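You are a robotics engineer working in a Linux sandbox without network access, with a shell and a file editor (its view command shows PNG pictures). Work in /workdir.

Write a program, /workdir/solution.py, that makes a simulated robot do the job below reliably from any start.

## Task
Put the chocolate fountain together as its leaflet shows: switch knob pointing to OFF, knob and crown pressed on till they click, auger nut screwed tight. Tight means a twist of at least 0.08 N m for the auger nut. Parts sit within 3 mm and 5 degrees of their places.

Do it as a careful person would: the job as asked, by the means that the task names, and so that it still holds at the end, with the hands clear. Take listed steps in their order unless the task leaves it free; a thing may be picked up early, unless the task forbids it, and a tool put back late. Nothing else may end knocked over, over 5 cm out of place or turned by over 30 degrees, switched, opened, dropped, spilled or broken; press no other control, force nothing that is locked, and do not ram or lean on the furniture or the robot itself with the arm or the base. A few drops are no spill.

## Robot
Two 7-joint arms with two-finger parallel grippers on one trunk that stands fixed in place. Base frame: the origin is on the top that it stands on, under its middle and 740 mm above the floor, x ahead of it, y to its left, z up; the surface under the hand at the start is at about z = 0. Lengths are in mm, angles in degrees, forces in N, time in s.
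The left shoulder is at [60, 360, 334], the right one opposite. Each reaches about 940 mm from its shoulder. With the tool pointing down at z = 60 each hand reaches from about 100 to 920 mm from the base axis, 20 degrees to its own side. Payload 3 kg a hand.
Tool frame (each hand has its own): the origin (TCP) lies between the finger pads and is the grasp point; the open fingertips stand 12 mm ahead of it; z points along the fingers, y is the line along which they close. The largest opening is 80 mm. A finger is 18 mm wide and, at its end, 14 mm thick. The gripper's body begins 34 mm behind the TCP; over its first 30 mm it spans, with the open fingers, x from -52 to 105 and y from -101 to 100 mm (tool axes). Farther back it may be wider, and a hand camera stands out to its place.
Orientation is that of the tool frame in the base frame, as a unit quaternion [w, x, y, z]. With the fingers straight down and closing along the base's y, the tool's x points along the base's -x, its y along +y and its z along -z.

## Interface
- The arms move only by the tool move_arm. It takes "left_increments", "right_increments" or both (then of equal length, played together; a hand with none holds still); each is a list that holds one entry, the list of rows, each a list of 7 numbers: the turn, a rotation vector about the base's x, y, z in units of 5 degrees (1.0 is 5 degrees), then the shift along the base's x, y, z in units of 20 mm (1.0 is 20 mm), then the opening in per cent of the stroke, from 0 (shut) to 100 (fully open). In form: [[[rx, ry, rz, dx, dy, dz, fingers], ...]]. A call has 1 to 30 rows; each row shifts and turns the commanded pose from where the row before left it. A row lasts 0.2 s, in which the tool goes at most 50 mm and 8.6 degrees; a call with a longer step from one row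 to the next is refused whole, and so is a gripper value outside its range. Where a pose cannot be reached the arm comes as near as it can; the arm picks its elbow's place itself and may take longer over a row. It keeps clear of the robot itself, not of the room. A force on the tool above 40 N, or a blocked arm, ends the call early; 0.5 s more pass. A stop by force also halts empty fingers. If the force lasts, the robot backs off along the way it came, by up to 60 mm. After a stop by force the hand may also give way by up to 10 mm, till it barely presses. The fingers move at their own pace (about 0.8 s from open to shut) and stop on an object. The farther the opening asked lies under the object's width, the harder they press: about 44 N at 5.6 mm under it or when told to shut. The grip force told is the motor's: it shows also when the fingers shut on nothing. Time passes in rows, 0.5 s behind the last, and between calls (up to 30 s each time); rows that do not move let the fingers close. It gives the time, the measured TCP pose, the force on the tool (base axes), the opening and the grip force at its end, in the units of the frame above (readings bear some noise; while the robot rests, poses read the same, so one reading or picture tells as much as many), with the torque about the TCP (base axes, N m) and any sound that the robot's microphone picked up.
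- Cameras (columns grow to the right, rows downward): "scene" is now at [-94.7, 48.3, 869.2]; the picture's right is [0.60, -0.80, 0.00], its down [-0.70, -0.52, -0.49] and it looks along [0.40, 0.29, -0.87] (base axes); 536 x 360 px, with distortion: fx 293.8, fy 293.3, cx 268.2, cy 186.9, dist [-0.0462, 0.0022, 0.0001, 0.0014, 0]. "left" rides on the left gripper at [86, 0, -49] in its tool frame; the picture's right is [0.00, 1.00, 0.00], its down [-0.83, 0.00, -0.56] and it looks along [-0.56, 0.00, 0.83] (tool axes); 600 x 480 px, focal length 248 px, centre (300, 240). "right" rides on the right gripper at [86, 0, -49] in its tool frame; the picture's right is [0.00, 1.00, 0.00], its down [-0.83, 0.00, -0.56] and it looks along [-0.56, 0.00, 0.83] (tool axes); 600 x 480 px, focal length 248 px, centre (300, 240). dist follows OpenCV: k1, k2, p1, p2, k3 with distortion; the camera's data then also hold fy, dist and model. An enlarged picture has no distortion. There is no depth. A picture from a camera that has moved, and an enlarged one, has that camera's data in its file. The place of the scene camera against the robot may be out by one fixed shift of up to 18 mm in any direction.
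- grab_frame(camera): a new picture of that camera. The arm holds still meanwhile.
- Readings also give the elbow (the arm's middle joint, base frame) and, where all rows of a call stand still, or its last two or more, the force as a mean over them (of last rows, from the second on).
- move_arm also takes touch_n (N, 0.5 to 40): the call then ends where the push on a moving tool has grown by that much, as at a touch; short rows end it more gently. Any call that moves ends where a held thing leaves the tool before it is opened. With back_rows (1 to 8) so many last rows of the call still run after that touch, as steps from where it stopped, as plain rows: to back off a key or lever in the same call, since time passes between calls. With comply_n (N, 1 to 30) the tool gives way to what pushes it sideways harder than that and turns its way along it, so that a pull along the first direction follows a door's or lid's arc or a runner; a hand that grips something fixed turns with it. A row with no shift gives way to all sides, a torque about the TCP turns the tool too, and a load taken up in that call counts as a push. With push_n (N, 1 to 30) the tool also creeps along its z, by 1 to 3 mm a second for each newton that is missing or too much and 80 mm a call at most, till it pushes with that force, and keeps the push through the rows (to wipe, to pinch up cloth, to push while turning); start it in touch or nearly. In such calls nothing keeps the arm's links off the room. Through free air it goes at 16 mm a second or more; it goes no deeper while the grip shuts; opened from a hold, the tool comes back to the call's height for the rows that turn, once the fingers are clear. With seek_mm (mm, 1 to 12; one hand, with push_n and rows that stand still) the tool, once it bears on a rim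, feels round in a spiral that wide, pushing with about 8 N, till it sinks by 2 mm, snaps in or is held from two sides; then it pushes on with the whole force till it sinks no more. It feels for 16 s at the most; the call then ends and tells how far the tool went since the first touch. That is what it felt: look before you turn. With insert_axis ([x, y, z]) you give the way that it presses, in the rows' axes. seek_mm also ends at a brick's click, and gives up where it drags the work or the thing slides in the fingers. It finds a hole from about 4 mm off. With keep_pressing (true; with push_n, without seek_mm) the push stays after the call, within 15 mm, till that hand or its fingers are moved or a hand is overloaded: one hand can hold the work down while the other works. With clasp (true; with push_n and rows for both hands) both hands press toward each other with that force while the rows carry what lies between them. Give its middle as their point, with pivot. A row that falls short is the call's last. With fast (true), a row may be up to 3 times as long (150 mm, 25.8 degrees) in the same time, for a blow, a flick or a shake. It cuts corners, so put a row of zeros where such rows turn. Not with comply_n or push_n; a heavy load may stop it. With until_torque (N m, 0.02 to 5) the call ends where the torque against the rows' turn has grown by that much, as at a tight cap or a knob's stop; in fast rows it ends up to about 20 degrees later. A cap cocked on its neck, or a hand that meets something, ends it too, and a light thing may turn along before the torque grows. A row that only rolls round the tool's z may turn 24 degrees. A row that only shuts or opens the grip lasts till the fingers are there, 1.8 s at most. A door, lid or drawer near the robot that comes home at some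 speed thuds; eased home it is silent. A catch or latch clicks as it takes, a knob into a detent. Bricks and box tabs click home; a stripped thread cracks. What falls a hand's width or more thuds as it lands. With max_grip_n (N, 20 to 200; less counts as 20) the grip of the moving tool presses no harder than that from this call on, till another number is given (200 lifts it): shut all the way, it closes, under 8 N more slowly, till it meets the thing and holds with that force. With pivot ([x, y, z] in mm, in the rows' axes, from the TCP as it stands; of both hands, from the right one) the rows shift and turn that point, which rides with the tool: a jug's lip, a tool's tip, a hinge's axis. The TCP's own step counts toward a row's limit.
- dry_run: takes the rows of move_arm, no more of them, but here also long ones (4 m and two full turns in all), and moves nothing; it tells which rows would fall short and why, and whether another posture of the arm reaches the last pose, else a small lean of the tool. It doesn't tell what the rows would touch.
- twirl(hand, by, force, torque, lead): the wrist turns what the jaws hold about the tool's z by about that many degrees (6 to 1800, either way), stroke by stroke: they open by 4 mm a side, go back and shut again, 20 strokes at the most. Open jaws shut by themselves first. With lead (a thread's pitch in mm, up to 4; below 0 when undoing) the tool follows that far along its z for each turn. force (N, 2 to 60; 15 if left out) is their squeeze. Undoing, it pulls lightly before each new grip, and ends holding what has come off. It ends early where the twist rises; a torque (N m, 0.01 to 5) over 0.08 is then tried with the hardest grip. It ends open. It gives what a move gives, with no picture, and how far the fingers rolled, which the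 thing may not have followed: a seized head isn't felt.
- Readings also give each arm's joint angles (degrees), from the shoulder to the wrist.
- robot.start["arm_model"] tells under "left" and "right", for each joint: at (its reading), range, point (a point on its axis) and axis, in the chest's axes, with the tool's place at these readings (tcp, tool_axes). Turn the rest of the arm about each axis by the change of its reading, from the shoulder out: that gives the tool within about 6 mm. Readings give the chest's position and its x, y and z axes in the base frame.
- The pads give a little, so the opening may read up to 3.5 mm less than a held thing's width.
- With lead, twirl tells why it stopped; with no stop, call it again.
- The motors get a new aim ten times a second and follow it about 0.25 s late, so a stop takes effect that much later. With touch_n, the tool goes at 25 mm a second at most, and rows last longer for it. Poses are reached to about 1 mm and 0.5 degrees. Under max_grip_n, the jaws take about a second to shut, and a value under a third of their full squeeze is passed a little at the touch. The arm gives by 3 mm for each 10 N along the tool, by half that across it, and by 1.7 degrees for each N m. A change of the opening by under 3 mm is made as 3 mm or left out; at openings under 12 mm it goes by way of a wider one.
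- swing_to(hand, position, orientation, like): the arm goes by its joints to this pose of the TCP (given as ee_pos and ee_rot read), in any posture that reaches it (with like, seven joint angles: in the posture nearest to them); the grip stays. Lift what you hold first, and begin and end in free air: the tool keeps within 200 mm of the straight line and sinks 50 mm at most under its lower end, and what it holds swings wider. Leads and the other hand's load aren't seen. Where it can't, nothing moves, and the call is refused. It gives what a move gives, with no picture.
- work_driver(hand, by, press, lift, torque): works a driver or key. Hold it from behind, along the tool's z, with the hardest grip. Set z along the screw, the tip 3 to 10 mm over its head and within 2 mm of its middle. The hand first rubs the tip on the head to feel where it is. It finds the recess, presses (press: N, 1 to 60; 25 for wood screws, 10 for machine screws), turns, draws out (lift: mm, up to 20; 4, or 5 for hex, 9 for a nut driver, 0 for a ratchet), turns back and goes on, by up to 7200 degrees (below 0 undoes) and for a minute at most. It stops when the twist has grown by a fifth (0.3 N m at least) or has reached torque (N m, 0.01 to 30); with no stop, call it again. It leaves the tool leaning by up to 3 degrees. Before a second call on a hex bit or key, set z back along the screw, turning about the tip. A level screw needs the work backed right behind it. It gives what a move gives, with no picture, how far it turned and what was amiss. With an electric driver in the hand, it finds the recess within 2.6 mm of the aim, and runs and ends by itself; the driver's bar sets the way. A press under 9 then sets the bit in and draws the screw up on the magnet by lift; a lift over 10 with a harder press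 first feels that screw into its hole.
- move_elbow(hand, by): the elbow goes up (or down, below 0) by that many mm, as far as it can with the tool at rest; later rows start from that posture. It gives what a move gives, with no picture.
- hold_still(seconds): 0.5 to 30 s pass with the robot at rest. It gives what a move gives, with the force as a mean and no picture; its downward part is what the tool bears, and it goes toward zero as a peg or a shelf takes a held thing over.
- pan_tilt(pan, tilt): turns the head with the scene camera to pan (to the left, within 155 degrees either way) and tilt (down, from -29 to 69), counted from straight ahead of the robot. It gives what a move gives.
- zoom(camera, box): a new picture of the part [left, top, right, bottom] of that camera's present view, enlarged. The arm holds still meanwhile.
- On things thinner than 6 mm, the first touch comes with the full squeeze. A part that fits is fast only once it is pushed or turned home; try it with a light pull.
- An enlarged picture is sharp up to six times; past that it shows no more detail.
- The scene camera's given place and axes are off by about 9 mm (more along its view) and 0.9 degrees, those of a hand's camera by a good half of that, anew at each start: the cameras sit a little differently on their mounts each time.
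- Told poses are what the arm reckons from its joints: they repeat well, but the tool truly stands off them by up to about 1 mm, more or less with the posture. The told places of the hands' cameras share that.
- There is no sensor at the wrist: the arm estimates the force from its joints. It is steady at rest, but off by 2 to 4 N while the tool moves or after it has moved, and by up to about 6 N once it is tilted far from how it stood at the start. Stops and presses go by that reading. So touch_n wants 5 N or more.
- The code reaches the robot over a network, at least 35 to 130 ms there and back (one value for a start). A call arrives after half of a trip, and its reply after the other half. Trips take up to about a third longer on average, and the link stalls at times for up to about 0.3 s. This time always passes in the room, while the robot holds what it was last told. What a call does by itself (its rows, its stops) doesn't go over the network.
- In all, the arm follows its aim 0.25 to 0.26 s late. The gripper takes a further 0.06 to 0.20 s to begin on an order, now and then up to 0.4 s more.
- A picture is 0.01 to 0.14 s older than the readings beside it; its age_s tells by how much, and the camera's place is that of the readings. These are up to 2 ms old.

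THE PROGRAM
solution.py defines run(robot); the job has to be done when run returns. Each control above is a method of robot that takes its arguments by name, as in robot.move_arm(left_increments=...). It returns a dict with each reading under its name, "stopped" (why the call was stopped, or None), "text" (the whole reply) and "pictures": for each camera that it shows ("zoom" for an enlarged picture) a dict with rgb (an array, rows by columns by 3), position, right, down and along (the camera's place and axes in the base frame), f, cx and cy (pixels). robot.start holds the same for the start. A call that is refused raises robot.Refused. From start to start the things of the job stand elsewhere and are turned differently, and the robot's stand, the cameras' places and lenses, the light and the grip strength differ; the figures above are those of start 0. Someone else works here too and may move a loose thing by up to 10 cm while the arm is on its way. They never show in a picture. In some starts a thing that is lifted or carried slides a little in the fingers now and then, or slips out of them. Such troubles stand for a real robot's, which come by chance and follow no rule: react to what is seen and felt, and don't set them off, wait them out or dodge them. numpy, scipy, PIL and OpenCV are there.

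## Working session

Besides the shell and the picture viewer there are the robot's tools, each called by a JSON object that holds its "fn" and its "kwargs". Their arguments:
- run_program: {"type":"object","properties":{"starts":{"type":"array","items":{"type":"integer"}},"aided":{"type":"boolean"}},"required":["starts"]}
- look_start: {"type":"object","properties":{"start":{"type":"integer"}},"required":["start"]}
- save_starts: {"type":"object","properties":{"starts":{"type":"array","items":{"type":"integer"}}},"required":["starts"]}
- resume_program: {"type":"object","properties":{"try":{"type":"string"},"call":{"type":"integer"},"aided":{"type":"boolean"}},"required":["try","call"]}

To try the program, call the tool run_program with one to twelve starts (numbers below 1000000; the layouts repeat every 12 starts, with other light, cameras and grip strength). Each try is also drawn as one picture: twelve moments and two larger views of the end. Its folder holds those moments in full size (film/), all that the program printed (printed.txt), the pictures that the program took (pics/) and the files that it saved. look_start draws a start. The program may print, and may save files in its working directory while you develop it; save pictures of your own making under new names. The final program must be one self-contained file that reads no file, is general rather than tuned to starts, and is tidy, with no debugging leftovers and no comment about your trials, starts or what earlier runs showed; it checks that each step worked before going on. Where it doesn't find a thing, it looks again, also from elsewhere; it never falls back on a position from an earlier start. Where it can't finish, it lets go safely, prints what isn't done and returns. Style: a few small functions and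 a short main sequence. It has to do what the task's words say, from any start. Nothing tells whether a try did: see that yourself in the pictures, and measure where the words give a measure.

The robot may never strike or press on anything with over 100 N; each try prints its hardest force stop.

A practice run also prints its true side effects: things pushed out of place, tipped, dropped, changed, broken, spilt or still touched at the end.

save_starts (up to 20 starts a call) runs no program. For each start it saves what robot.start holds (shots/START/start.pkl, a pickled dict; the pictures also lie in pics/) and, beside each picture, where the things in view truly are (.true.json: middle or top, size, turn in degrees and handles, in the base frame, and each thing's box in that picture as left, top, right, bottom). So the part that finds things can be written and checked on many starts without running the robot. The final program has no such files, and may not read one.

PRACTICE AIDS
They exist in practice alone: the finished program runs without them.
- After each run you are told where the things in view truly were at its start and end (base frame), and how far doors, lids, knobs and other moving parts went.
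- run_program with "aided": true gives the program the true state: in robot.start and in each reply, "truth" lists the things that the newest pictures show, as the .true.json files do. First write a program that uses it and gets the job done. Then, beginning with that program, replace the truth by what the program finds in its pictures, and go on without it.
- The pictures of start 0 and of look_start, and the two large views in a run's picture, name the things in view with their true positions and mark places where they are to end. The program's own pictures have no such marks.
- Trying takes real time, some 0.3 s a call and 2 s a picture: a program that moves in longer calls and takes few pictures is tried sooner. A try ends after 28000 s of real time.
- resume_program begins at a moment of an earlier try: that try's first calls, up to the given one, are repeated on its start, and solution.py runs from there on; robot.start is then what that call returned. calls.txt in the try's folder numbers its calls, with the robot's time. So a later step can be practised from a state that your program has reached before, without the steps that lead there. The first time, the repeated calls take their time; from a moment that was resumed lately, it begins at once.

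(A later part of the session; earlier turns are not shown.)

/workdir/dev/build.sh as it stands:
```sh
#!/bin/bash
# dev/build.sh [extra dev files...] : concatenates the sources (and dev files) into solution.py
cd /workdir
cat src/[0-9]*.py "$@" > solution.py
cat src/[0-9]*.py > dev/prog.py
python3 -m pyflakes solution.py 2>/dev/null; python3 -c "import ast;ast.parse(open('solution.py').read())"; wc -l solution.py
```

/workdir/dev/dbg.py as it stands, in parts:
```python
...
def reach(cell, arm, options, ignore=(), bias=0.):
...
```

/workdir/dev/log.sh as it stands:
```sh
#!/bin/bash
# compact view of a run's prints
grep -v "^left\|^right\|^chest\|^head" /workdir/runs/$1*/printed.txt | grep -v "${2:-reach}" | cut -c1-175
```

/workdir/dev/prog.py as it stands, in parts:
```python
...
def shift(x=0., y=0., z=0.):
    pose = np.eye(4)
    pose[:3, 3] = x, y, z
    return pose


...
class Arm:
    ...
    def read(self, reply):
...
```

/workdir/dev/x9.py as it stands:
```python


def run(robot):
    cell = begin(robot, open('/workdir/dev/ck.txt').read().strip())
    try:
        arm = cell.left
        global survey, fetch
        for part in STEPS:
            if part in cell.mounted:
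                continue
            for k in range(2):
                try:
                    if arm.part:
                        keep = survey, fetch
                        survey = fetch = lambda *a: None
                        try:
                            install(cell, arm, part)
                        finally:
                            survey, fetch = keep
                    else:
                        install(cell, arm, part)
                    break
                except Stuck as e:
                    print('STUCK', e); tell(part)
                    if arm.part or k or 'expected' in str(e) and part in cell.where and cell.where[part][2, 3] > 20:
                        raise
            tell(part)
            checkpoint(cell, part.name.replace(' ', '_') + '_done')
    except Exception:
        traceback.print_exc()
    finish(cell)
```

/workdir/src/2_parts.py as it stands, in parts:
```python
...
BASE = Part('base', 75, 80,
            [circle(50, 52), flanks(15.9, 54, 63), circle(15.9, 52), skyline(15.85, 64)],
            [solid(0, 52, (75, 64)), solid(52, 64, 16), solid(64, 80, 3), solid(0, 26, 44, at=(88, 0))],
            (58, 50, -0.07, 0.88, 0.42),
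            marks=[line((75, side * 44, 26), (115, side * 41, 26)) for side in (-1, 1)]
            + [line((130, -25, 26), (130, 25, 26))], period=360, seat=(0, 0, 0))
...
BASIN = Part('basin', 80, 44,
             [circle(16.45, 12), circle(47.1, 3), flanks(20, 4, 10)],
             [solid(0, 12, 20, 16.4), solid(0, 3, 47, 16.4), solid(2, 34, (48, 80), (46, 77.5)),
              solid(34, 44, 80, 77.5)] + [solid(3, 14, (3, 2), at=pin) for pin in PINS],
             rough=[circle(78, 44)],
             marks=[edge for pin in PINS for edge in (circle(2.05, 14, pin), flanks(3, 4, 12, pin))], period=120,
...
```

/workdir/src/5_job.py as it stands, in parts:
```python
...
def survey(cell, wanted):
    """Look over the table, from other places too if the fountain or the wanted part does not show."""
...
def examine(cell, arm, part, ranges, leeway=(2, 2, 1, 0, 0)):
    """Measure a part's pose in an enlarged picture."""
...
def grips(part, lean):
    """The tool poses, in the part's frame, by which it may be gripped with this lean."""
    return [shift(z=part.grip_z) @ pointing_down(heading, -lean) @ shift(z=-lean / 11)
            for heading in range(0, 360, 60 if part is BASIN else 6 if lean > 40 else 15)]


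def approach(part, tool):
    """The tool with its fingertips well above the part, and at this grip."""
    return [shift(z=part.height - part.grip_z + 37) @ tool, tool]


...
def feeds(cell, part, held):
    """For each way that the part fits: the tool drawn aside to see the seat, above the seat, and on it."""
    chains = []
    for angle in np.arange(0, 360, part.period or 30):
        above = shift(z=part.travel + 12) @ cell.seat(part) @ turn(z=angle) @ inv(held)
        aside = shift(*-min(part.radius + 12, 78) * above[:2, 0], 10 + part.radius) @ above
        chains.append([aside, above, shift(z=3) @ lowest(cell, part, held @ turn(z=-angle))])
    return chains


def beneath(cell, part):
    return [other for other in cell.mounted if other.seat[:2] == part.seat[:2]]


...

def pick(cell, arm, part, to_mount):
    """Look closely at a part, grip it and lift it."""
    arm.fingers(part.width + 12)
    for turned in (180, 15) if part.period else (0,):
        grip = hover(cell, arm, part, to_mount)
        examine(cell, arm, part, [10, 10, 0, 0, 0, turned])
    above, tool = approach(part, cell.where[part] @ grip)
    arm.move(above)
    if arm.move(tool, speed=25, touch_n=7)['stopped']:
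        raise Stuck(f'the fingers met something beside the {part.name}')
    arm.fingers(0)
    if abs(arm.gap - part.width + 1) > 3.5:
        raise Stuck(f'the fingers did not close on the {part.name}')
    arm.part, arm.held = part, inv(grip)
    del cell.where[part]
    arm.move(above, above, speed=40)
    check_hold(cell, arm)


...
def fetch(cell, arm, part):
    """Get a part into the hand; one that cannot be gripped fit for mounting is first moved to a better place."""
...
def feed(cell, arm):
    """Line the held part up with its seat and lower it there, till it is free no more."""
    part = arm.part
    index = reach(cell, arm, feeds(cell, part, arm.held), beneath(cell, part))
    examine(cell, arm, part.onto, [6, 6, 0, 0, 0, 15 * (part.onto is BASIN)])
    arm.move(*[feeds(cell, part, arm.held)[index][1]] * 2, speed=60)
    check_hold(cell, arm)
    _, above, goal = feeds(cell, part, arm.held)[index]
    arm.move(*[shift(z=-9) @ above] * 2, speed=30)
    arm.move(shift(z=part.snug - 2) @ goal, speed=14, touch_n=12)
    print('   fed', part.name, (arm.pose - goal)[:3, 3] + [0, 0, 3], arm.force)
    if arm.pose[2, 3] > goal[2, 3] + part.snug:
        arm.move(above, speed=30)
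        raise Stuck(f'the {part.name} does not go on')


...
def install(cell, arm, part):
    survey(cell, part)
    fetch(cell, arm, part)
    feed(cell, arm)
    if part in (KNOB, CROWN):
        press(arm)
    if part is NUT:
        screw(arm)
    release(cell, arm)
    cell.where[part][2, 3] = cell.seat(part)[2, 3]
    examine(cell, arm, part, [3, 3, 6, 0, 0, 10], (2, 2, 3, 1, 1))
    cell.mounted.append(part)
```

View /workdir/v/a.png

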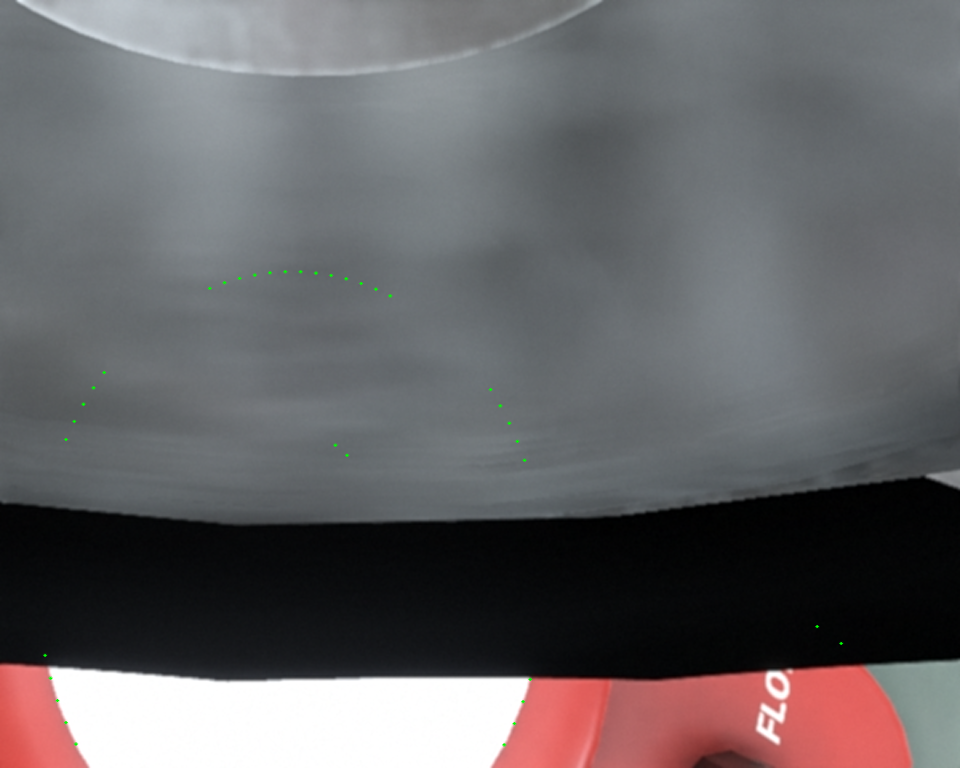

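```bash
cd /workdir; python3 - <<'E'
p='/workdir/src/5_job.py'; s=open(p).read()
s=s.replace("""    index = reach(cell, arm, feeds(cell, part, arm.held), beneath(cell, part))
    examine(cell, arm, part.onto, [6, 6, 0, 0, 0, 15 * (part.onto is BASIN)])
""","""    index = reach(cell, arm, feeds(cell, part, arm.held), beneath(cell, part))
    if part is not BASIN:       # which hides its seat
        examine(cell, arm, part.onto, [6, 6, 0, 0, 0, 15 * (part.onto is BASIN)])
""")
s=s.replace("aside = shift(*-min(part.radius + 12, 78) * above[:2, 0], 10 + part.radius) @ above","aside = shift(*-(part.radius + 12) * (part is not BASIN) * above[:2, 0], 25) @ above")
s=s.replace("""    survey(cell, part)
    fetch(cell, arm, part)
    feed(cell, arm)
""","""    survey(cell, part)
    if part is BASIN:
        inspect(cell, arm, BASE)
    fetch(cell, arm, part)
    feed(cell, arm)
""")
s=s.replace("""def pick(cell""","""def inspect(cell, arm, part):
    \"\"\"Bring the empty hand over a part and measure its place.\"\"\"
    reach(cell, arm, [approach(part, cell.where[part] @ grip)[:1] for lean in (0, 19) for grip in grips(part, lean)])
    examine(cell, arm, part, [6, 6, 0, 0, 0, 10])


def pick(cell""")
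open(p,'w').write(s)
E
echo /workdir/runs/032_start2/ck_switch_knob_done.pkl > dev/ck.txt; dev/build.sh dev/dbg.py dev/x9.py
```

```text
1084 solution.py
```

{"fn": "resume_program", "kwargs": {"try": "032_start2", "call": 84, "aided": true}}

```text
start 2: the program ran to its end; ended at 197 s after 54 calls; force stops 0; side effects: cf auger is still touched; picture: runs/034_start2/film.png
truly, at the start (base frame, mm): fountain base middle [357.0, 466.0, 40.0], turned -89.0 degrees; steel basin middle [385.0, 690.0, 22.0], turned -65.0 degrees; auger middle [219.0, 636.0, 79.0], turned -93.0 degrees; tower middle [367.0, 831.0, 65.0], turned -39.0 degrees; large tier middle [400.0, 310.0, 13.0], turned -90.0 degrees; medium tier middle [208.0, 315.0, 13.0], turned -103.0 degrees; small tier middle [310.0, 195.0, 12.0], turned -90.0 degrees; switch knob middle [208.0, 216.0, 9.0], turned -46.0 degrees; crown middle [449.0, 161.0, 9.0], turned -75.0 degrees; thumb nut middle [309.0, -76.0, 123.0], turned -90.0 degrees; pump leaflet middle [589.0, 140.0, 133.0], turned -90.0 degrees; thumb nut middle [265.0, 1.0, 123.0], turned -90.0 degrees; clamp ring middle [265.0, -39.0, 116.0], turned -90.0 degrees; pump housing middle [265.0, -67.0, 97.0], turned -90.0 degrees; fountain leaflet middle [589.0, 570.0, 133.0], turned -90.0 degrees; thumb nut middle [221.0, -76.0, 123.0], turned -90.0 degrees
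truly, at the end (base frame, mm): fountain base middle [356.0, 466.0, 40.0], turned -89.0 degrees; steel basin middle [384.0, 466.0, 74.0], turned -89.0 degrees; auger middle [220.0, 637.0, 130.0], turned -93.0 degrees; tower middle [367.0, 831.0, 65.0], turned -39.0 degrees; large tier middle [400.0, 310.0, 13.0], turned -90.0 degrees; medium tier middle [208.0, 315.0, 13.0], turned -103.0 degrees; small tier middle [310.0, 195.0, 12.0], turned -90.0 degrees; switch knob middle [282.0, 465.0, 35.0], turned -88.0 degrees; crown middle [449.0, 161.0, 9.0], turned -75.0 degrees; auger nut middle [172.0, 499.0, 12.0], turned -71.0 degrees; drying stand middle [219.0, 636.0, 12.0], turned -113.0 degrees; thumb nut middle [309.0, -76.0, 123.0], turned -90.0 degrees; thumb nut middle [221.0, -76.0, 123.0], turned -90.0 degrees; clamp ring middle [265.0, -39.0, 116.0], turned -90.0 degrees; fountain leaflet middle [589.0, 570.0, 133.0], turned -90.0 degrees; pump housing middle [265.0, -67.0, 97.0], turned -90.0 degrees
47.5 reach [385. 691.  80.] lean 0 q [-47.  15.   1. 144.  -2.  21.  40.] plan-q [ 2.  0. -1.  0.  2. -0. -1.] err 0.2/0.2 (1.0s)
[103] t=147.5 fit#11 basin at [385.14 690.46  -1.04] yaw -35.3 tilt 0.0 moved [-0.09 -0.02 -0.11] [ 0.    0.   -0.01] share 0.96 (0.5s)
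[108] t=156.0 fit#12 basin HELD at [385.14 690.31  64.1 ] yaw -35.3 tilt 0.1 moved [-0.38  0.73  0.51] [ 0.16  0.15 -0.12] share 0.93 (0.2s)
=== checkpoint basin_held after call 108 t=156.0
[110] t=158.7 reach [384. 466. 133.] lean 0 q [-29. -10.  12. 167.   6.  24.  38.] plan-q [ 11.   0. -13.   0.  -6.  -0.   4.] err 0.4/0.2 (2.4s)
[112] t=160.0 fit#13 basin HELD at [384.68 466.41  92.67] yaw -59.3 tilt 0.9 moved [0.07 0.17 0.15] [ 0.54 -0.29  0.07] share 0.86 (0.2s)
   fed basin [-0.09  0.41  0.61] [-1.9  1.1 -2. ]
[117] t=167.3 fit#14 basin at [384.29 465.98  51.15] yaw -59.2 tilt 0.3 moved [ 0.13 -1.   -0.39] [-0.22  0.16  0.05] share 0.91 (0.3s)
TRUE basin [384.0, 466.0, 74.0] [52.0, 96.0] yaw -89.0 tilt 0
=== checkpoint basin_done after call 117 t=167.3
[129] t=188.0 reach [218. 637. 183.] lean 0 q [-46. -26. -17. 170. -12.  36.   8.] plan-q [-14.   1.  17.   0.  12.  -1.  -9.] err 0.2/0.1 (1.8s)
[130] t=188.0 fit#23 auger at [219.31 636.41  12.14] yaw -92.9 tilt 0.0 moved [ 1.18 -0.09  0.14] [ -0.    -0.   -92.89] share 0.83 (0.6s)
[132] t=190.3 reach [220. 636. 182.] lean 0 q [-48. -26. -15. 169. -10.  36.  19.] plan-q [-12.   1.  15.   0.  10.  -0.  -7.] err 0.5/0.1 (1.1s)
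[133] t=190.3 fit#24 auger at [219.12 636.46  12.2 ] yaw -93.2 tilt 0.0 moved [-0.19  0.05  0.06] [ 0.    0.   -0.28] share 0.77 (0.3s)
[138] t=197.1 fit#25 auger HELD at [221.14 640.09  56.45] yaw -87.8 tilt 3.9 moved [ 1.15  4.59 -6.08] [ 3.54 -1.16  5.35] share 0.53 (0.2s)
STUCK the auger is not in the fingers as it was gripped
TRUE auger [220.0, 637.0, 130.0] [63.0, 197.0] yaw -93.0 tilt 1
Traceback (most recent call last):
  File "solution.py", line 1074, in run
    install(cell, arm, part)
    ~~~~~~~^^^^^^^^^^^^^^^^^
  File "solution.py", line 894, in install
    fetch(cell, arm, part)
    ~~~~~^^^^^^^^^^^^^^^^^
  File "solution.py", line 842, in fetch
    pick(cell, arm, part, True)
    ~~~~^^^^^^^^^^^^^^^^^^^^^^^
  File "solution.py", line 788, in pick
    check_hold(cell, arm)
    ~~~~~~~~~~^^^^^^^^^^^
  File "solution.py", line 800, in check_hold
    raise Stuck(f'the {part.name} is not in the fingers as it was gripped')
<run_path>.Stuck: the auger is not in the fingers as it was gripped
t 197.1 calls 138
```

```bash
cd /workdir; dev/log.sh 034 | head -90
```

```text
[96] t=141.5 fit#9 base at [384.25 466.57  -0.47] yaw -179.1 tilt 0.0 moved [ 1.05  0.8  -0.47] [0.  0.  0.2] share 0.95 (0.3s)
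[100] t=145.8 fit#10 basin at [385.24 690.48  -0.93] yaw -35.3 tilt 0.0 moved [ 0.66  0.95 -0.93] [0.   0.   0.49] share 0.93 (0.5s)
[103] t=147.5 fit#11 basin at [385.14 690.46  -1.04] yaw -35.3 tilt 0.0 moved [-0.09 -0.02 -0.11] [ 0.    0.   -0.01] share 0.96 (0.5s)
[108] t=156.0 fit#12 basin HELD at [385.14 690.31  64.1 ] yaw -35.3 tilt 0.1 moved [-0.38  0.73  0.51] [ 0.16  0.15 -0.12] share 0.93 (0.2s)
=== checkpoint basin_held after call 108 t=156.0
[112] t=160.0 fit#13 basin HELD at [384.68 466.41  92.67] yaw -59.3 tilt 0.9 moved [0.07 0.17 0.15] [ 0.54 -0.29  0.07] share 0.86 (0.2s)
   fed basin [-0.09  0.41  0.61] [-1.9  1.1 -2. ]
[117] t=167.3 fit#14 basin at [384.29 465.98  51.15] yaw -59.2 tilt 0.3 moved [ 0.13 -1.   -0.39] [-0.22  0.16  0.05] share 0.91 (0.3s)
TRUE basin [384.0, 466.0, 74.0] [52.0, 96.0] yaw -89.0 tilt 0
=== checkpoint basin_done after call 117 t=167.3
[130] t=188.0 fit#23 auger at [219.31 636.41  12.14] yaw -92.9 tilt 0.0 moved [ 1.18 -0.09  0.14] [ -0.    -0.   -92.89] share 0.83 (0.6s)
[133] t=190.3 fit#24 auger at [219.12 636.46  12.2 ] yaw -93.2 tilt 0.0 moved [-0.19  0.05  0.06] [ 0.    0.   -0.28] share 0.77 (0.3s)
[138] t=197.1 fit#25 auger HELD at [221.14 640.09  56.45] yaw -87.8 tilt 3.9 moved [ 1.15  4.59 -6.08] [ 3.54 -1.16  5.35] share 0.53 (0.2s)
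STUCK the auger is not in the fingers as it was gripped
TRUE auger [220.0, 637.0, 130.0] [63.0, 197.0] yaw -93.0 tilt 1
Traceback (most recent call last):
  File "solution.py", line 1074, in run
    install(cell, arm, part)
    ~~~~~~~^^^^^^^^^^^^^^^^^
  File "solution.py", line 894, in install
    fetch(cell, arm, part)
    ~~~~~^^^^^^^^^^^^^^^^^
  File "solution.py", line 842, in fetch
    pick(cell, arm, part, True)
    ~~~~^^^^^^^^^^^^^^^^^^^^^^^
  File "solution.py", line 788, in pick
    check_hold(cell, arm)
    ~~~~~~~~~~^^^^^^^^^^^
  File "solution.py", line 800, in check_hold
    raise Stuck(f'the {part.name} is not in the fingers as it was gripped')
<run_path>.Stuck: the auger is not in the fingers as it was gripped
t 197.1 calls 138
```

```bash
cd /workdir; ls; ls dev src runs; wc -l src/*.py
```

```text
dev
pics
runs
shots
solution.py
src
start0
v
dev:
base.py
build.sh
ck.txt
dbg.py
dims.py
e1.py
e2.py
e3.py
e4.py
e5.py
e6.py
g1.py
g2.py
geo.py
kin.py
log.sh
mock.py
mont.py
off.py
prog.py
refit.py
show.py
src_swing_backup
t1.py
t10.py
t11.py
t12.py
t13.py
t14.py
t15.py
t2.py
t20.py
t21.py
t22.py
t23.py
t3.py
t4.py
t5.py
t6.py
t7.py
t8.py
t9.py
x1.py
x2.py
x3.py
x4.py
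x5.py
x6.py
x7.py
x8.py
x9.py

runs:
002_start1
003_start2
004_start2
005_start2
006_start2
007_start2
008_start2
009_start0
010_start13
010_start14
010_start15
010_start16
010_start17
010_start18
010_start19
010_start20
010_start21
010_start22
010_start23
011_start0
012_start0
013_start0
014_start0
015_start0
016_start0
017_start0
018_start11
019_start0
020_start0
021_start0
022_start0
023_start0
024_start0
025_start0
026_start0
027_start0
028_start0
029_start0
030_start2
031_start2
032_start2
033_start2
034_start2

src:
1_geometry.py
2_parts.py
3_arm.py
4_vision.py
5_job.py
   72 src/1_geometry.py
  128 src/2_parts.py
  221 src/3_arm.py
  183 src/4_vision.py
  299 src/5_job.py
  903 total
```

```bash
cd /workdir; cat src/1_geometry.py src/2_parts.py
```

```text
"""Assemble the chocolate fountain in the order of its leaflet.

Every part is found with the hand cameras by fitting its outline to pictures, gripped from above,
measured again in the hand, fed onto its seat with a force limit, and checked there by eye.
The left arm builds; a part that it cannot grip upright is first set down where it can.
Lengths are in mm and angles in degrees; poses are 4 x 4 matrices in the base frame.
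"""
from dataclasses import dataclass
from itertools import product

import cv2
import numpy as np
from numpy.linalg import inv, norm
from scipy.optimize import least_squares
from scipy.sparse.csgraph import dijkstra
from scipy.spatial.transform import Rotation


class Stuck(Exception):
    """A step did not work out."""


class OutOfReach(Stuck):
    """The arm cannot get there in any of the ways offered."""


# ---------------------------------------------------------------- poses

def shift(x=0., y=0., z=0.):
    pose = np.eye(4)
    pose[:3, 3] = x, y, z
    return pose


def turn(x=0., y=0., z=0.):
    pose = np.eye(4)
    pose[:3, :3] = Rotation.from_rotvec([x, y, z], degrees=True).as_matrix()
    return pose


def nudges(steps):
    """Poses for rows of (shift x, y, z, turn x, y, z)."""
    steps = np.asarray(steps, float)
    poses = np.zeros(steps.shape[:-1] + (4, 4)) + np.eye(4)
    poses[..., :3, :3] = Rotation.from_rotvec(steps[..., 3:], degrees=True).as_matrix()
    poses[..., :3, 3] = steps[..., :3]
    return poses


def apply(poses, points):
    return points @ np.swapaxes(poses[..., :3, :3], -1, -2) + poses[..., None, :3, 3]


def difference(start, end):
    """The shift and the rotation vector, in base axes, that lead from one pose to another."""
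    spin = Rotation.from_matrix(end[..., :3, :3] @ np.swapaxes(start[..., :3, :3], -1, -2))
    return end[..., :3, 3] - start[..., :3, 3], spin.as_rotvec(degrees=True)


def yaw_of(pose):
    return np.degrees(np.arctan2(pose[1, 0], pose[0, 0]))


def tilt_of(pose):
    return np.degrees(np.arccos(np.clip(pose[2, 2], -1, 1)))


def pointing_down(heading=0., lean=0.):
    """The tool's turn with its camera facing `heading` and the fingers swung that way by `lean`."""
    return turn(z=heading) @ turn(y=-lean) @ turn(y=180)


# ---------------------------------------------------------------- the parts
# A part's frame has its origin in the middle of its underside, with z up.

def polar(radius, angle):
    return radius * np.cos(np.radians(angle)), radius * np.sin(np.radians(angle))


def curve(points):
    """An edge along these points. An edge is a function of the eye's place: points and tangents."""
    points = np.array(points, float)
    tangents = np.diff(points, axis=0)
    return lambda eye: ((points[1:] + points[:-1]) / 2, tangents / norm(tangents, axis=1, keepdims=True))


def line(start, end, count=8):
    return curve(np.linspace(start, end, count + 1))


def circle(radius, z, at=(0, 0)):
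    count = int(12 + 1.5 * radius)
    x, y = polar(radius / np.cos(np.pi / count), np.linspace(0, 360, count + 1))
    return curve(np.c_[x + at[0], y + at[1], np.full_like(x, z)])


def skyline(radius, z):
    """The far half of a circle: the outline of a rounded top."""
    def edge(eye):
        points, tangents = circle(radius, z)(eye)
        far = points[:, :2] @ eye[:2] < 0
        return points[far], tangents[far]
    return edge


def flanks(radius, low, high, at=(0, 0)):
    """The two outlines of an upright cylinder."""
    def edge(eye):
        away = eye[:2] - at
        half = np.arccos(min(1., radius / norm(away)))
        angles = np.degrees(np.arctan2(away[1], away[0]) + np.array([-half, half]))
        heights = np.linspace(low, high, int(3 + (high - low) / 2.5) if half > 0.9 else 0)
        points = np.array([[*np.add(at, polar(radius, a)), z] for a in angles for z in heights]).reshape(-1, 3)
        return points, np.tile([0., 0., 1.], (len(points), 1))
    return edge


def solid(low, high, outer, inner=0., at=(0, 0)):
    """An upright tube; a pair of radii (at the foot, at the top) makes it conical."""
    return [*at, low, high, *np.broadcast_to(outer, 2), *np.broadcast_to(inner, 2)]


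@dataclass(eq=False)
class Part:
    name: str
    radius: float
    height: float
    edges: list             # what is fitted to pictures
    solids: list            # what hides edges and is in the hand's way
    skin: tuple = ()        # radius and height of a ring on it, and its tint there against the table's
    rough: list = ()        # further edges that show from afar
    marks: list = ()        # edges that tell how it is turned
    period: float = 0       # it fits again after this turn; 0 if it fits at any turn
    grip_z: float = 0       # height of the TCP when it is gripped
    width: float = 0        # its width there
    lean: float = 19        # how far the hand may lean when it mounts it
    onto: 'Part' = None     # what it is fed onto
    seat: tuple = ()        # its place in the base's frame
    travel: float = 0       # how far above its seat it is still free
    snug: float = 0         # how much of that way it has to be pressed or screwed


def tier(name, bore, skirt, height, seat_z):
    collar = bore + 3.3
    return Part(name, skirt, height,
                [circle(bore, height), circle(skirt, 0), flanks(collar, height - 8, height - 1.5)],
                [solid(height - 12, height, collar, bore), solid(0, height - 10, (skirt, collar), (skirt - 3, bore))],
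                (0.77 * skirt, 7, -0.45, 0.39, 0.26), grip_z=height + 3.5, width=2 * collar,
                onto=TOWER, seat=(0, 0, seat_z), travel=201 - seat_z)


PINS = [polar(36, angle) for angle in (60, 180, 300)]
FLIGHT = [(*polar(12.1, 30 * k), 16.6 + 1.45 * k) for k in range(61)]

BASE = Part('base', 75, 80,
            [circle(50, 52), flanks(15.9, 54, 63), circle(15.9, 52), skyline(15.85, 64)],
            [solid(0, 52, (75, 64)), solid(52, 64, 16), solid(64, 80, 3), solid(0, 26, 44, at=(88, 0))],
            (58, 50, -0.07, 0.88, 0.42),
            marks=[line((75, side * 44, 26), (115, side * 41, 26)) for side in (-1, 1)]
            + [line((130, -25, 26), (130, 25, 26))], period=360, seat=(0, 0, 0))
SHAFT = Part('switch shaft', 3, 11, [circle(2.25, 11), flanks(3, 3, 9.5)], [solid(0, 11, (3, 2.2))], seat=(102, 0, 26))
KNOB = Part('switch knob', 14, 17,
            [skyline(13.15, 16.2), circle(13.7, 0), flanks(13.85, 1, 10)], [solid(0, 16, (13.7, 13))],
            (10, 17, -0.5, 0.08, -0.02),
            marks=[line((-2.1, side * 4.1, 17.5), (12.3, 0, 17.5), 16) for side in (-1, 1)]
            + [line((-2.1, -4, 17.5), (-2.1, 4, 17.5))], period=360,
            grip_z=17, width=28, lean=31, onto=SHAFT, seat=(102, 0, 26), travel=12, snug=2)
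BASIN = Part('basin', 80, 44,
             [circle(16.45, 12), circle(47.1, 3), flanks(20, 4, 10)],
             [solid(0, 12, 20, 16.4), solid(0, 3, 47, 16.4), solid(2, 34, (48, 80), (46, 77.5)),
              solid(34, 44, 80, 77.5)] + [solid(3, 14, (3, 2), at=pin) for pin in PINS],
             rough=[circle(78, 44)],
             marks=[edge for pin in PINS for edge in (circle(2.05, 14, pin), flanks(3, 4, 12, pin))], period=120,
             grip_z=16.5, width=40, lean=8, onto=BASE, seat=(0, 0, 52), travel=29)
STAND = Part('drying stand', 28, 24, [circle(27, 12), circle(28, 0)], [solid(0, 12, 28), solid(12, 24, 3)],
             (22, 12, 0.19, 0.29, 0.42))
AUGER = Part('auger', 12, 134,
             [flanks(5, 107, 124), circle(2, 134), flanks(3, 126, 132), flanks(9.5, 1, 13), circle(9.5, 0)],
             [solid(0, 16, 9.5), solid(18, 100, 10.5), solid(16, 125, 5), solid(125, 134, (3, 2))],
             marks=[line(start, end, 3) for start, end in zip(FLIGHT, FLIGHT[1:])], period=90, grip_z=121, width=10, onto=BASIN, seat=(0, 0, 66), travel=15)
TOWER = Part('tower', 42.5, 130,
             [circle(13.35, 130), flanks(16, 104, 128), flanks(19.5, 80, 100), flanks(23, 56, 76),
              flanks(26.5, 24, 52)],
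             [solid(102, 130, 16, 13.5), solid(78, 102, 19.5, 13.5), solid(54, 78, 23, 13.5),
              solid(20, 54, 26.5, 13.5)] + [solid(0, 12, 6.5, 3.4, pin) for pin in PINS],
             rough=[circle(16, 130), circle(19, 102), circle(22.5, 78), circle(26, 54)],
             marks=[edge for pin in PINS for edge in (circle(3.35, 12, pin), circle(6.4, 11.7, pin))], period=120,
             grip_z=118, width=32, onto=BASIN, seat=(0, 0, 55), travel=146)
LARGE = tier('large tier', 23.45, 60, 26, 95)
MEDIUM = tier('medium tier', 19.95, 49, 25, 120)
SMALL = tier('small tier', 16.45, 38, 24, 145)
CROWN = Part('crown', 20.5, 18,
             [circle(17.45, 18), circle(5.9, 13.5), flanks(20.5, 13, 17), skyline(20.4, 17.8), circle(19.5, 0.3)],
             [solid(0, 17.8, (19.5, 20.3), 17.5), solid(8, 11, 18, 13.5), solid(8, 13.5, 8.7, 5.9)],
             (19, 18, -0.35, 0.25, 0.13), grip_z=17, width=41, onto=TOWER, seat=(0, 0, 177), travel=24, snug=4)
NUT = Part('auger nut', 12, 23,
           [skyline(11.25, 22.6), flanks(11.85, 14, 21), circle(11.8, 12.5), flanks(8, 1, 8), circle(8, 0)],
           [solid(0, 12, 8), solid(12.5, 22.4, (11.8, 11))],
           (6, 23, 0.67, 0.12, 0.08), grip_z=24, width=24, lean=0, onto=AUGER, seat=(0, 0, 191), travel=10, snug=8)
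STEPS = [KNOB, BASIN, AUGER, TOWER, LARGE, MEDIUM, SMALL, CROWN, NUT]
```

```bash
cd /workdir; cat src/3_arm.py
```

```text
# ---------------------------------------------------------------- an arm

HAND = np.array([[0, y, z, r] for y in (-80, -40, 0, 40, 80) for z, r in ((-56, 23), (-85, 29))]
                + [[-34, -14, -66, 22], [-34, 14, -66, 22], [92, -10, -56, 18], [92, 10, -56, 18], [58, 0, -78, 12], [0, 0, -130, 46], [0, 0, -180, 48],
                   [0, 0, -235, 48], [0, -65, -125, 26], [0, 65, -125, 26]], float)
EASY = 0, 0, 0, 140, 0, 40, 0       # a plain posture, with the elbow up
PALM = 34.                  # how far the palm lies behind the TCP
PEDESTAL = (97, 102), (135, 87), (300, 64)       # height and radius of what the hand must avoid at an arm's foot
LEAFLETS = 488., 54.        # the leaflets' stands: x of their foot, and their slope
NEIGHBOUR = 15., 140.       # the next job's things lie right of this y and are up to this high


class Arm:
    """One arm: its readings, its kinematics, and its simple moves."""

    def __init__(self, robot, side):
        self.robot, self.side = robot, side
        model, chest = robot.start['arm_model'][side], np.array(robot.start['chest position'])
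        self.zero, self.limits = np.array(model['at']), np.array(model['range'])
        self.points, self.axes = np.array(model['point']) + chest, np.array(model['axis'])
        self.tool = shift(*model['tcp'] + chest)
        self.tool[:3, :3] = Rotation.from_matrix(np.transpose(model['tool_axes'])).as_matrix()
        self.read(robot.start)
        self.aim, self.opening = self.pose, 80.
        self.mount = inv(self.pose) @ camera_pose(robot.start['pictures'][side])
        self.correction = np.eye(4)     # from the camera's told pose to its true one
        self.part, self.held = None, None       # what the hand holds, and its pose in the tool frame

    def read(self, reply):
        w, x, y, z = reply[self.side + '_ee_rot']
        self.pose = shift(*reply[self.side + '_ee_pos'])
        self.pose[:3, :3] = Rotation.from_quat([x, y, z, w]).as_matrix()
        self.joints = np.array(reply[self.side + '_joint angles'])
        self.force = np.array(reply[self.side + '_wrist_force'])
        self.gap = reply[self.side + '_finger_gap']
        return reply

    def links(self, postures):
        """For each posture: the tool's pose, and a point on each joint's axis and its direction."""
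        link = np.tile(np.eye(4), (len(postures), 1, 1))
        points, axes = [], []
        for point, axis, angles in zip(self.points, self.axes, (postures - self.zero).T):
            points.append(apply(link, point[None])[:, 0])
            axes.append(link[:, :3, :3] @ axis)
            link = link @ shift(*point) @ nudges(np.outer(angles, [0, 0, 0, *axis])) @ shift(*-point)
        return link @ self.tool, np.stack(points, 1), np.stack(axes, 1)

    def guess(self, poses):
        """The plain posture with the first joint turned toward each pose and the last one rolled to it."""
        postures = np.tile(np.array(EASY, float), (len(poses), 1))
        now, wanted = ((pose[:, :2, 3] - self.points[0, :2]) @ [1, 1j] for pose in (self.links(postures)[0], poses))
        postures[:, 0] += np.angle(wanted / now, deg=True) * self.axes[0, 2]
        roll = yaw_of((inv(self.links(postures)[0]) @ poses).transpose(1, 2, 0))
        postures[:, 6] += roll * np.sign(self.axes[6] @ self.tool[:3, 2])
        middle = self.limits.mean(1)
        return (postures - middle + 180) % 360 + middle - 180

    def solve(self, poses, postures, rounds=35):
        """Inverse kinematics from these starting postures; also tells which of them arrived."""
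        low, high = self.limits[:, 0] + 3, self.limits[:, 1] - 3
        for _ in range(rounds):
            tools, points, axes = self.links(postures)
            offset, spin = difference(tools, poses)
            error = np.c_[offset / 200, np.radians(spin)]
            slopes = np.concatenate([np.cross(axes, tools[:, None, :3, 3] - points) / 200, axes], 2)
            for _ in range(2):
                stiffness = slopes.transpose(0, 2, 1) @ slopes + 1e-3 * np.eye(6)
                step = np.degrees(slopes @ np.linalg.solve(stiffness, error[..., None]))[..., 0]
                slopes[np.where(step < 0, postures <= low, postures >= high)] = 0
            step *= 25 / np.maximum(25, np.abs(step).max(1, keepdims=True))
            postures = np.clip(postures + step, low, high)
        return postures, norm(error, axis=1) < 2e-3

    def balls(self, postures):
        """The arm as balls (x, y, z, radius): its fixed end, and its wrist, hand, fingers and load."""
        tools, points, axes = self.links(postures)
        shoulder, elbow, wrist = points[:, 0], points[:, 3], points[:, 5]
        forearm = axes[:, 4] * np.sign(np.sum(axes[:, 4] * (elbow - wrist), 1, keepdims=True))
        upper = [(shoulder, 60), (shoulder - [0, 0, 70], 60)]
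        upper += [(shoulder + side * 72 * axes[:, 1], 60) for side in (-1, 1)]
        upper += [(shoulder + share * (elbow - shoulder), 66) for share in (0.35, 0.7)]
        upper += [(elbow + side * 50 * axes[:, 3], 60) for side in (-1, 1)]
        lower = [(wrist + along * forearm, 58) for along in (0, 90, 180, 270)]
        lower += [(wrist + side * 60 * axes[:, 5], 48) for side in (-1, 1)]
        carried = [[0, side * (self.opening / 2 + 10), z, 11] for side in (-1, 1) for z in (1, -20)]
        if self.part:
            size = min(self.part.radius, self.part.height / 2)
            rim = [(*polar(self.part.radius - size, a), z) for a in range(0, 360, 45)
                   for z in np.linspace(size, self.part.height - size, 3)]
            carried += [[*point, size] for point in apply(self.held, np.unique(np.round(rim), axis=0))]
        hand = np.r_[HAND, carried]

        def stack(balls):
            return np.stack([np.c_[centre, np.full(len(centre), radius)] for centre, radius in balls], 1)
        on_tool = np.dstack([apply(tools, hand[:, :3]), np.tile(hand[:, 3], (len(tools), 1))])
        return stack(upper), np.concatenate([stack(lower), on_tool], 1)

    def rows(self, path, speed=None):
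        """The rows that lead through these poses; without a speed, one long row for each."""
        rows = []
        for start, end in zip([self.aim, *path], path):
            offset, spin = difference(start, end)
            count = int(np.ceil(max(1, 5 * norm(offset) / speed, norm(spin) / min(8.4, speed / 8)))) if speed else 1
            rows += [[*(spin / count / 5).tolist(), *(offset / count / 20).tolist(), self.opening / 0.8]] * count
        return rows

    def move(self, *path, speed=120., **options):
        """Go straight from pose to pose; returns the last reply."""
        rows = self.rows(path, speed)
        for first in range(0, len(rows), 30):
            reply = self.read(self.robot.move_arm(**{self.side + '_increments': [rows[first:first + 30]]}, **options))
            if reply['stopped']:
                self.aim = self.pose
                return reply
        lag = np.concatenate(difference(np.eye(4), inv(path[-1]) @ self.pose))
        self.aim = path[-1] @ nudges(lag * 0.4 * (norm(self.force) < 6))      # in free air, learn from the readings
        return reply

    def can_move(self, *path):
        return 'short' not in self.robot.dry_run(**{self.side + '_increments': [self.rows(path)]})['text']

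    def fingers(self, opening, **options):
        self.opening = float(opening)
        return self.move(self.aim, **options)


# ---------------------------------------------------------------- planning

def ball_gaps(these, those):
    """For each posture, the least distance between two sets of balls."""
    distances = norm(these[:, :, None, :3] - those[:, None, :, :3], axis=3)
    return (distances - these[:, :, None, 3] - those[:, None, :, 3]).min((1, 2))


def clearance(cell, arm, postures, ignore=()):
    """For each posture, how far the arm and its load stay from everything else, and how high above the table."""
    upper, lower = arm.balls(postures)
    x, y, z, radius = np.moveaxis(lower, 2, 0)
    foot, slope = LEAFLETS[0], np.radians(LEAFLETS[1])
    gaps = [np.maximum((foot - x) * np.sin(slope) + z * np.cos(slope), z - 280),
            np.maximum(y - NEIGHBOUR[0], z - NEIGHBOUR[1]), np.where(np.arange(z.shape[1]) < len(HAND) + 6, z - 4, np.inf)]
    posts = [(0, 0, 900, 60)] + [(*arm.points[0, :2], *step) for step in PEDESTAL]
    posts += [(*apply(pose, np.array([[at_x, at_y, top]]))[0], max(radii[:2]))
              for part, pose in cell.where.items() if part not in ignore for at_x, at_y, _, top, *radii in part.solids]
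    gaps += [np.hypot(np.maximum(np.hypot(x - px, y - py) - size, 0), np.maximum(z - top, 0))
             for px, py, top, size in posts]
    other = cell.left if arm is cell.right else cell.right
    gap = np.min([(np.array(gaps) - radius).min((0, 2)), ball_gaps(lower[:, 4:], upper[:, :4]),
                  ball_gaps(np.concatenate([upper, lower], 1), np.concatenate(other.balls(other.joints[None]), 1))], 0)
    return gap, (z - radius).min(1)


def plan(cell, arm, options, ignore=(), bias=0.):
    """Rank options, each a chain of tool poses that the arm is to pass.

    Returns (cost, index of the option, posture at its first pose) for those that are possible, best first.
    """
    options = np.array(options)
    which, cost = np.arange(len(options)), np.zeros(len(options)) + bias
    postures = arm.guess(options[:, -1])
    for step in reversed(range(options.shape[1])):
        postures, arrived = arm.solve(options[which, step], postures, 25)
        gap = clearance(cell, arm, postures, ignore)[0]
        slack = np.minimum(postures - arm.limits[:, 0], arm.limits[:, 1] - postures).min(1)
        cost += (3 * np.maximum(0, 30 - gap) + 6 * np.maximum(0, 10 - slack)) / options.shape[1]
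        good = arrived & (gap > 2) & np.isfinite(cost) & (np.abs(postures[:, [2, 4]]) < [30, 70]).all(1)
        postures, cost, which = postures[good], cost[good], which[good]
        if not good.any():
            return []
    cost += 0.15 * np.abs(postures - arm.joints).max(1) + np.abs(postures[:, [2, 4]]) @ [0.5, 0.2]
    return [(cost[i], which[i], postures[i]) for i in np.argsort(cost)]


def route(cell, arm, goal):
    """Postures by which the arm gets to `goal`, keeping clear and high: a lazy roadmap search."""
    def risks(postures):
        gap, lowest = clearance(cell, arm, postures)
        possible = (gap > least) & (lowest > 5) & (arm.links(postures)[0][:, 2, 2] < -0.45)
        return np.where(possible, 0.1 + np.maximum(0, 1 - gap / 45) + 0.4 * np.maximum(0, 1 - lowest / 150), np.inf)

    ends = np.array([arm.joints, goal])
    least = min(8, clearance(cell, arm, ends)[0].min() - 1.5)
    between = ends[0] + cell.rng.uniform(0, 1, (90, 1)).round(1) * (ends[1] - ends[0])
    tools = arm.links(between)[0]
    tools[:, :3, 3] += cell.rng.uniform([-90, -90, 0], [120, 90, 250], (90, 3)) * cell.rng.uniform(0.2, 1.2, (90, 1))
    between = arm.solve(tools, between, 6)[0]
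    between[:, 3] = np.minimum(between[:, 3], max(165, *ends[:, 3]))
    nodes = np.r_[ends, between]
    places, risk = arm.links(nodes)[0][:, :3, 3], risks(nodes)
    turning = np.abs(nodes[:, None] - nodes).max(2) + 20
    costs = turning + (norm(places[:, None] - places, axis=2) + 1) * (risk[:, None] + risk) / 2
    costs[0, 1], known = turning[0, 1], set()
    while len(known) < 600:
        lengths, before = dijkstra(costs, indices=0, return_predecessors=True)
        if np.isinf(lengths[1]):
            break
        path = [1]
        while path[0]:
            path.insert(0, before[path[0]])
        legs = list(zip(path, path[1:]))
        if known.issuperset(legs):
            step = max(6.5, sum(turning[leg] for leg in legs) / 22)
            return np.concatenate([np.linspace(nodes[a], nodes[b], int((turning[a, b] - 20) / step) + 2)[1:]
                                   for a, b in legs])
        for a, b in set(legs) - known:
            postures = np.linspace(nodes[a], nodes[b], 20)
            length = norm(np.diff(arm.links(postures)[0][:, :3, 3], axis=0), axis=1).sum() + 1
            costs[a, b] = turning[a, b] + length * risks(postures).mean()
        known.update(legs)
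    return None


def reach(cell, arm, options, ignore=(), bias=0.):
    """Go by a clear way to the first pose of the best of these chains (see plan); returns which chain it is."""
    for _, index, posture in (plan(cell, arm, options, ignore, bias) * 3)[:8]:
        way, chain = route(cell, arm, posture), options[index]
        if way is not None and arm.can_move(*(path := arm.links(way)[0][:-1]), *chain):
            if arm.move(*path, chain[0], chain[0], speed=240)['stopped']:
                raise Stuck(f'the {arm.side} arm was stopped on its way')
            return index
    raise OutOfReach(f'the {arm.side} arm cannot reach the place')
```

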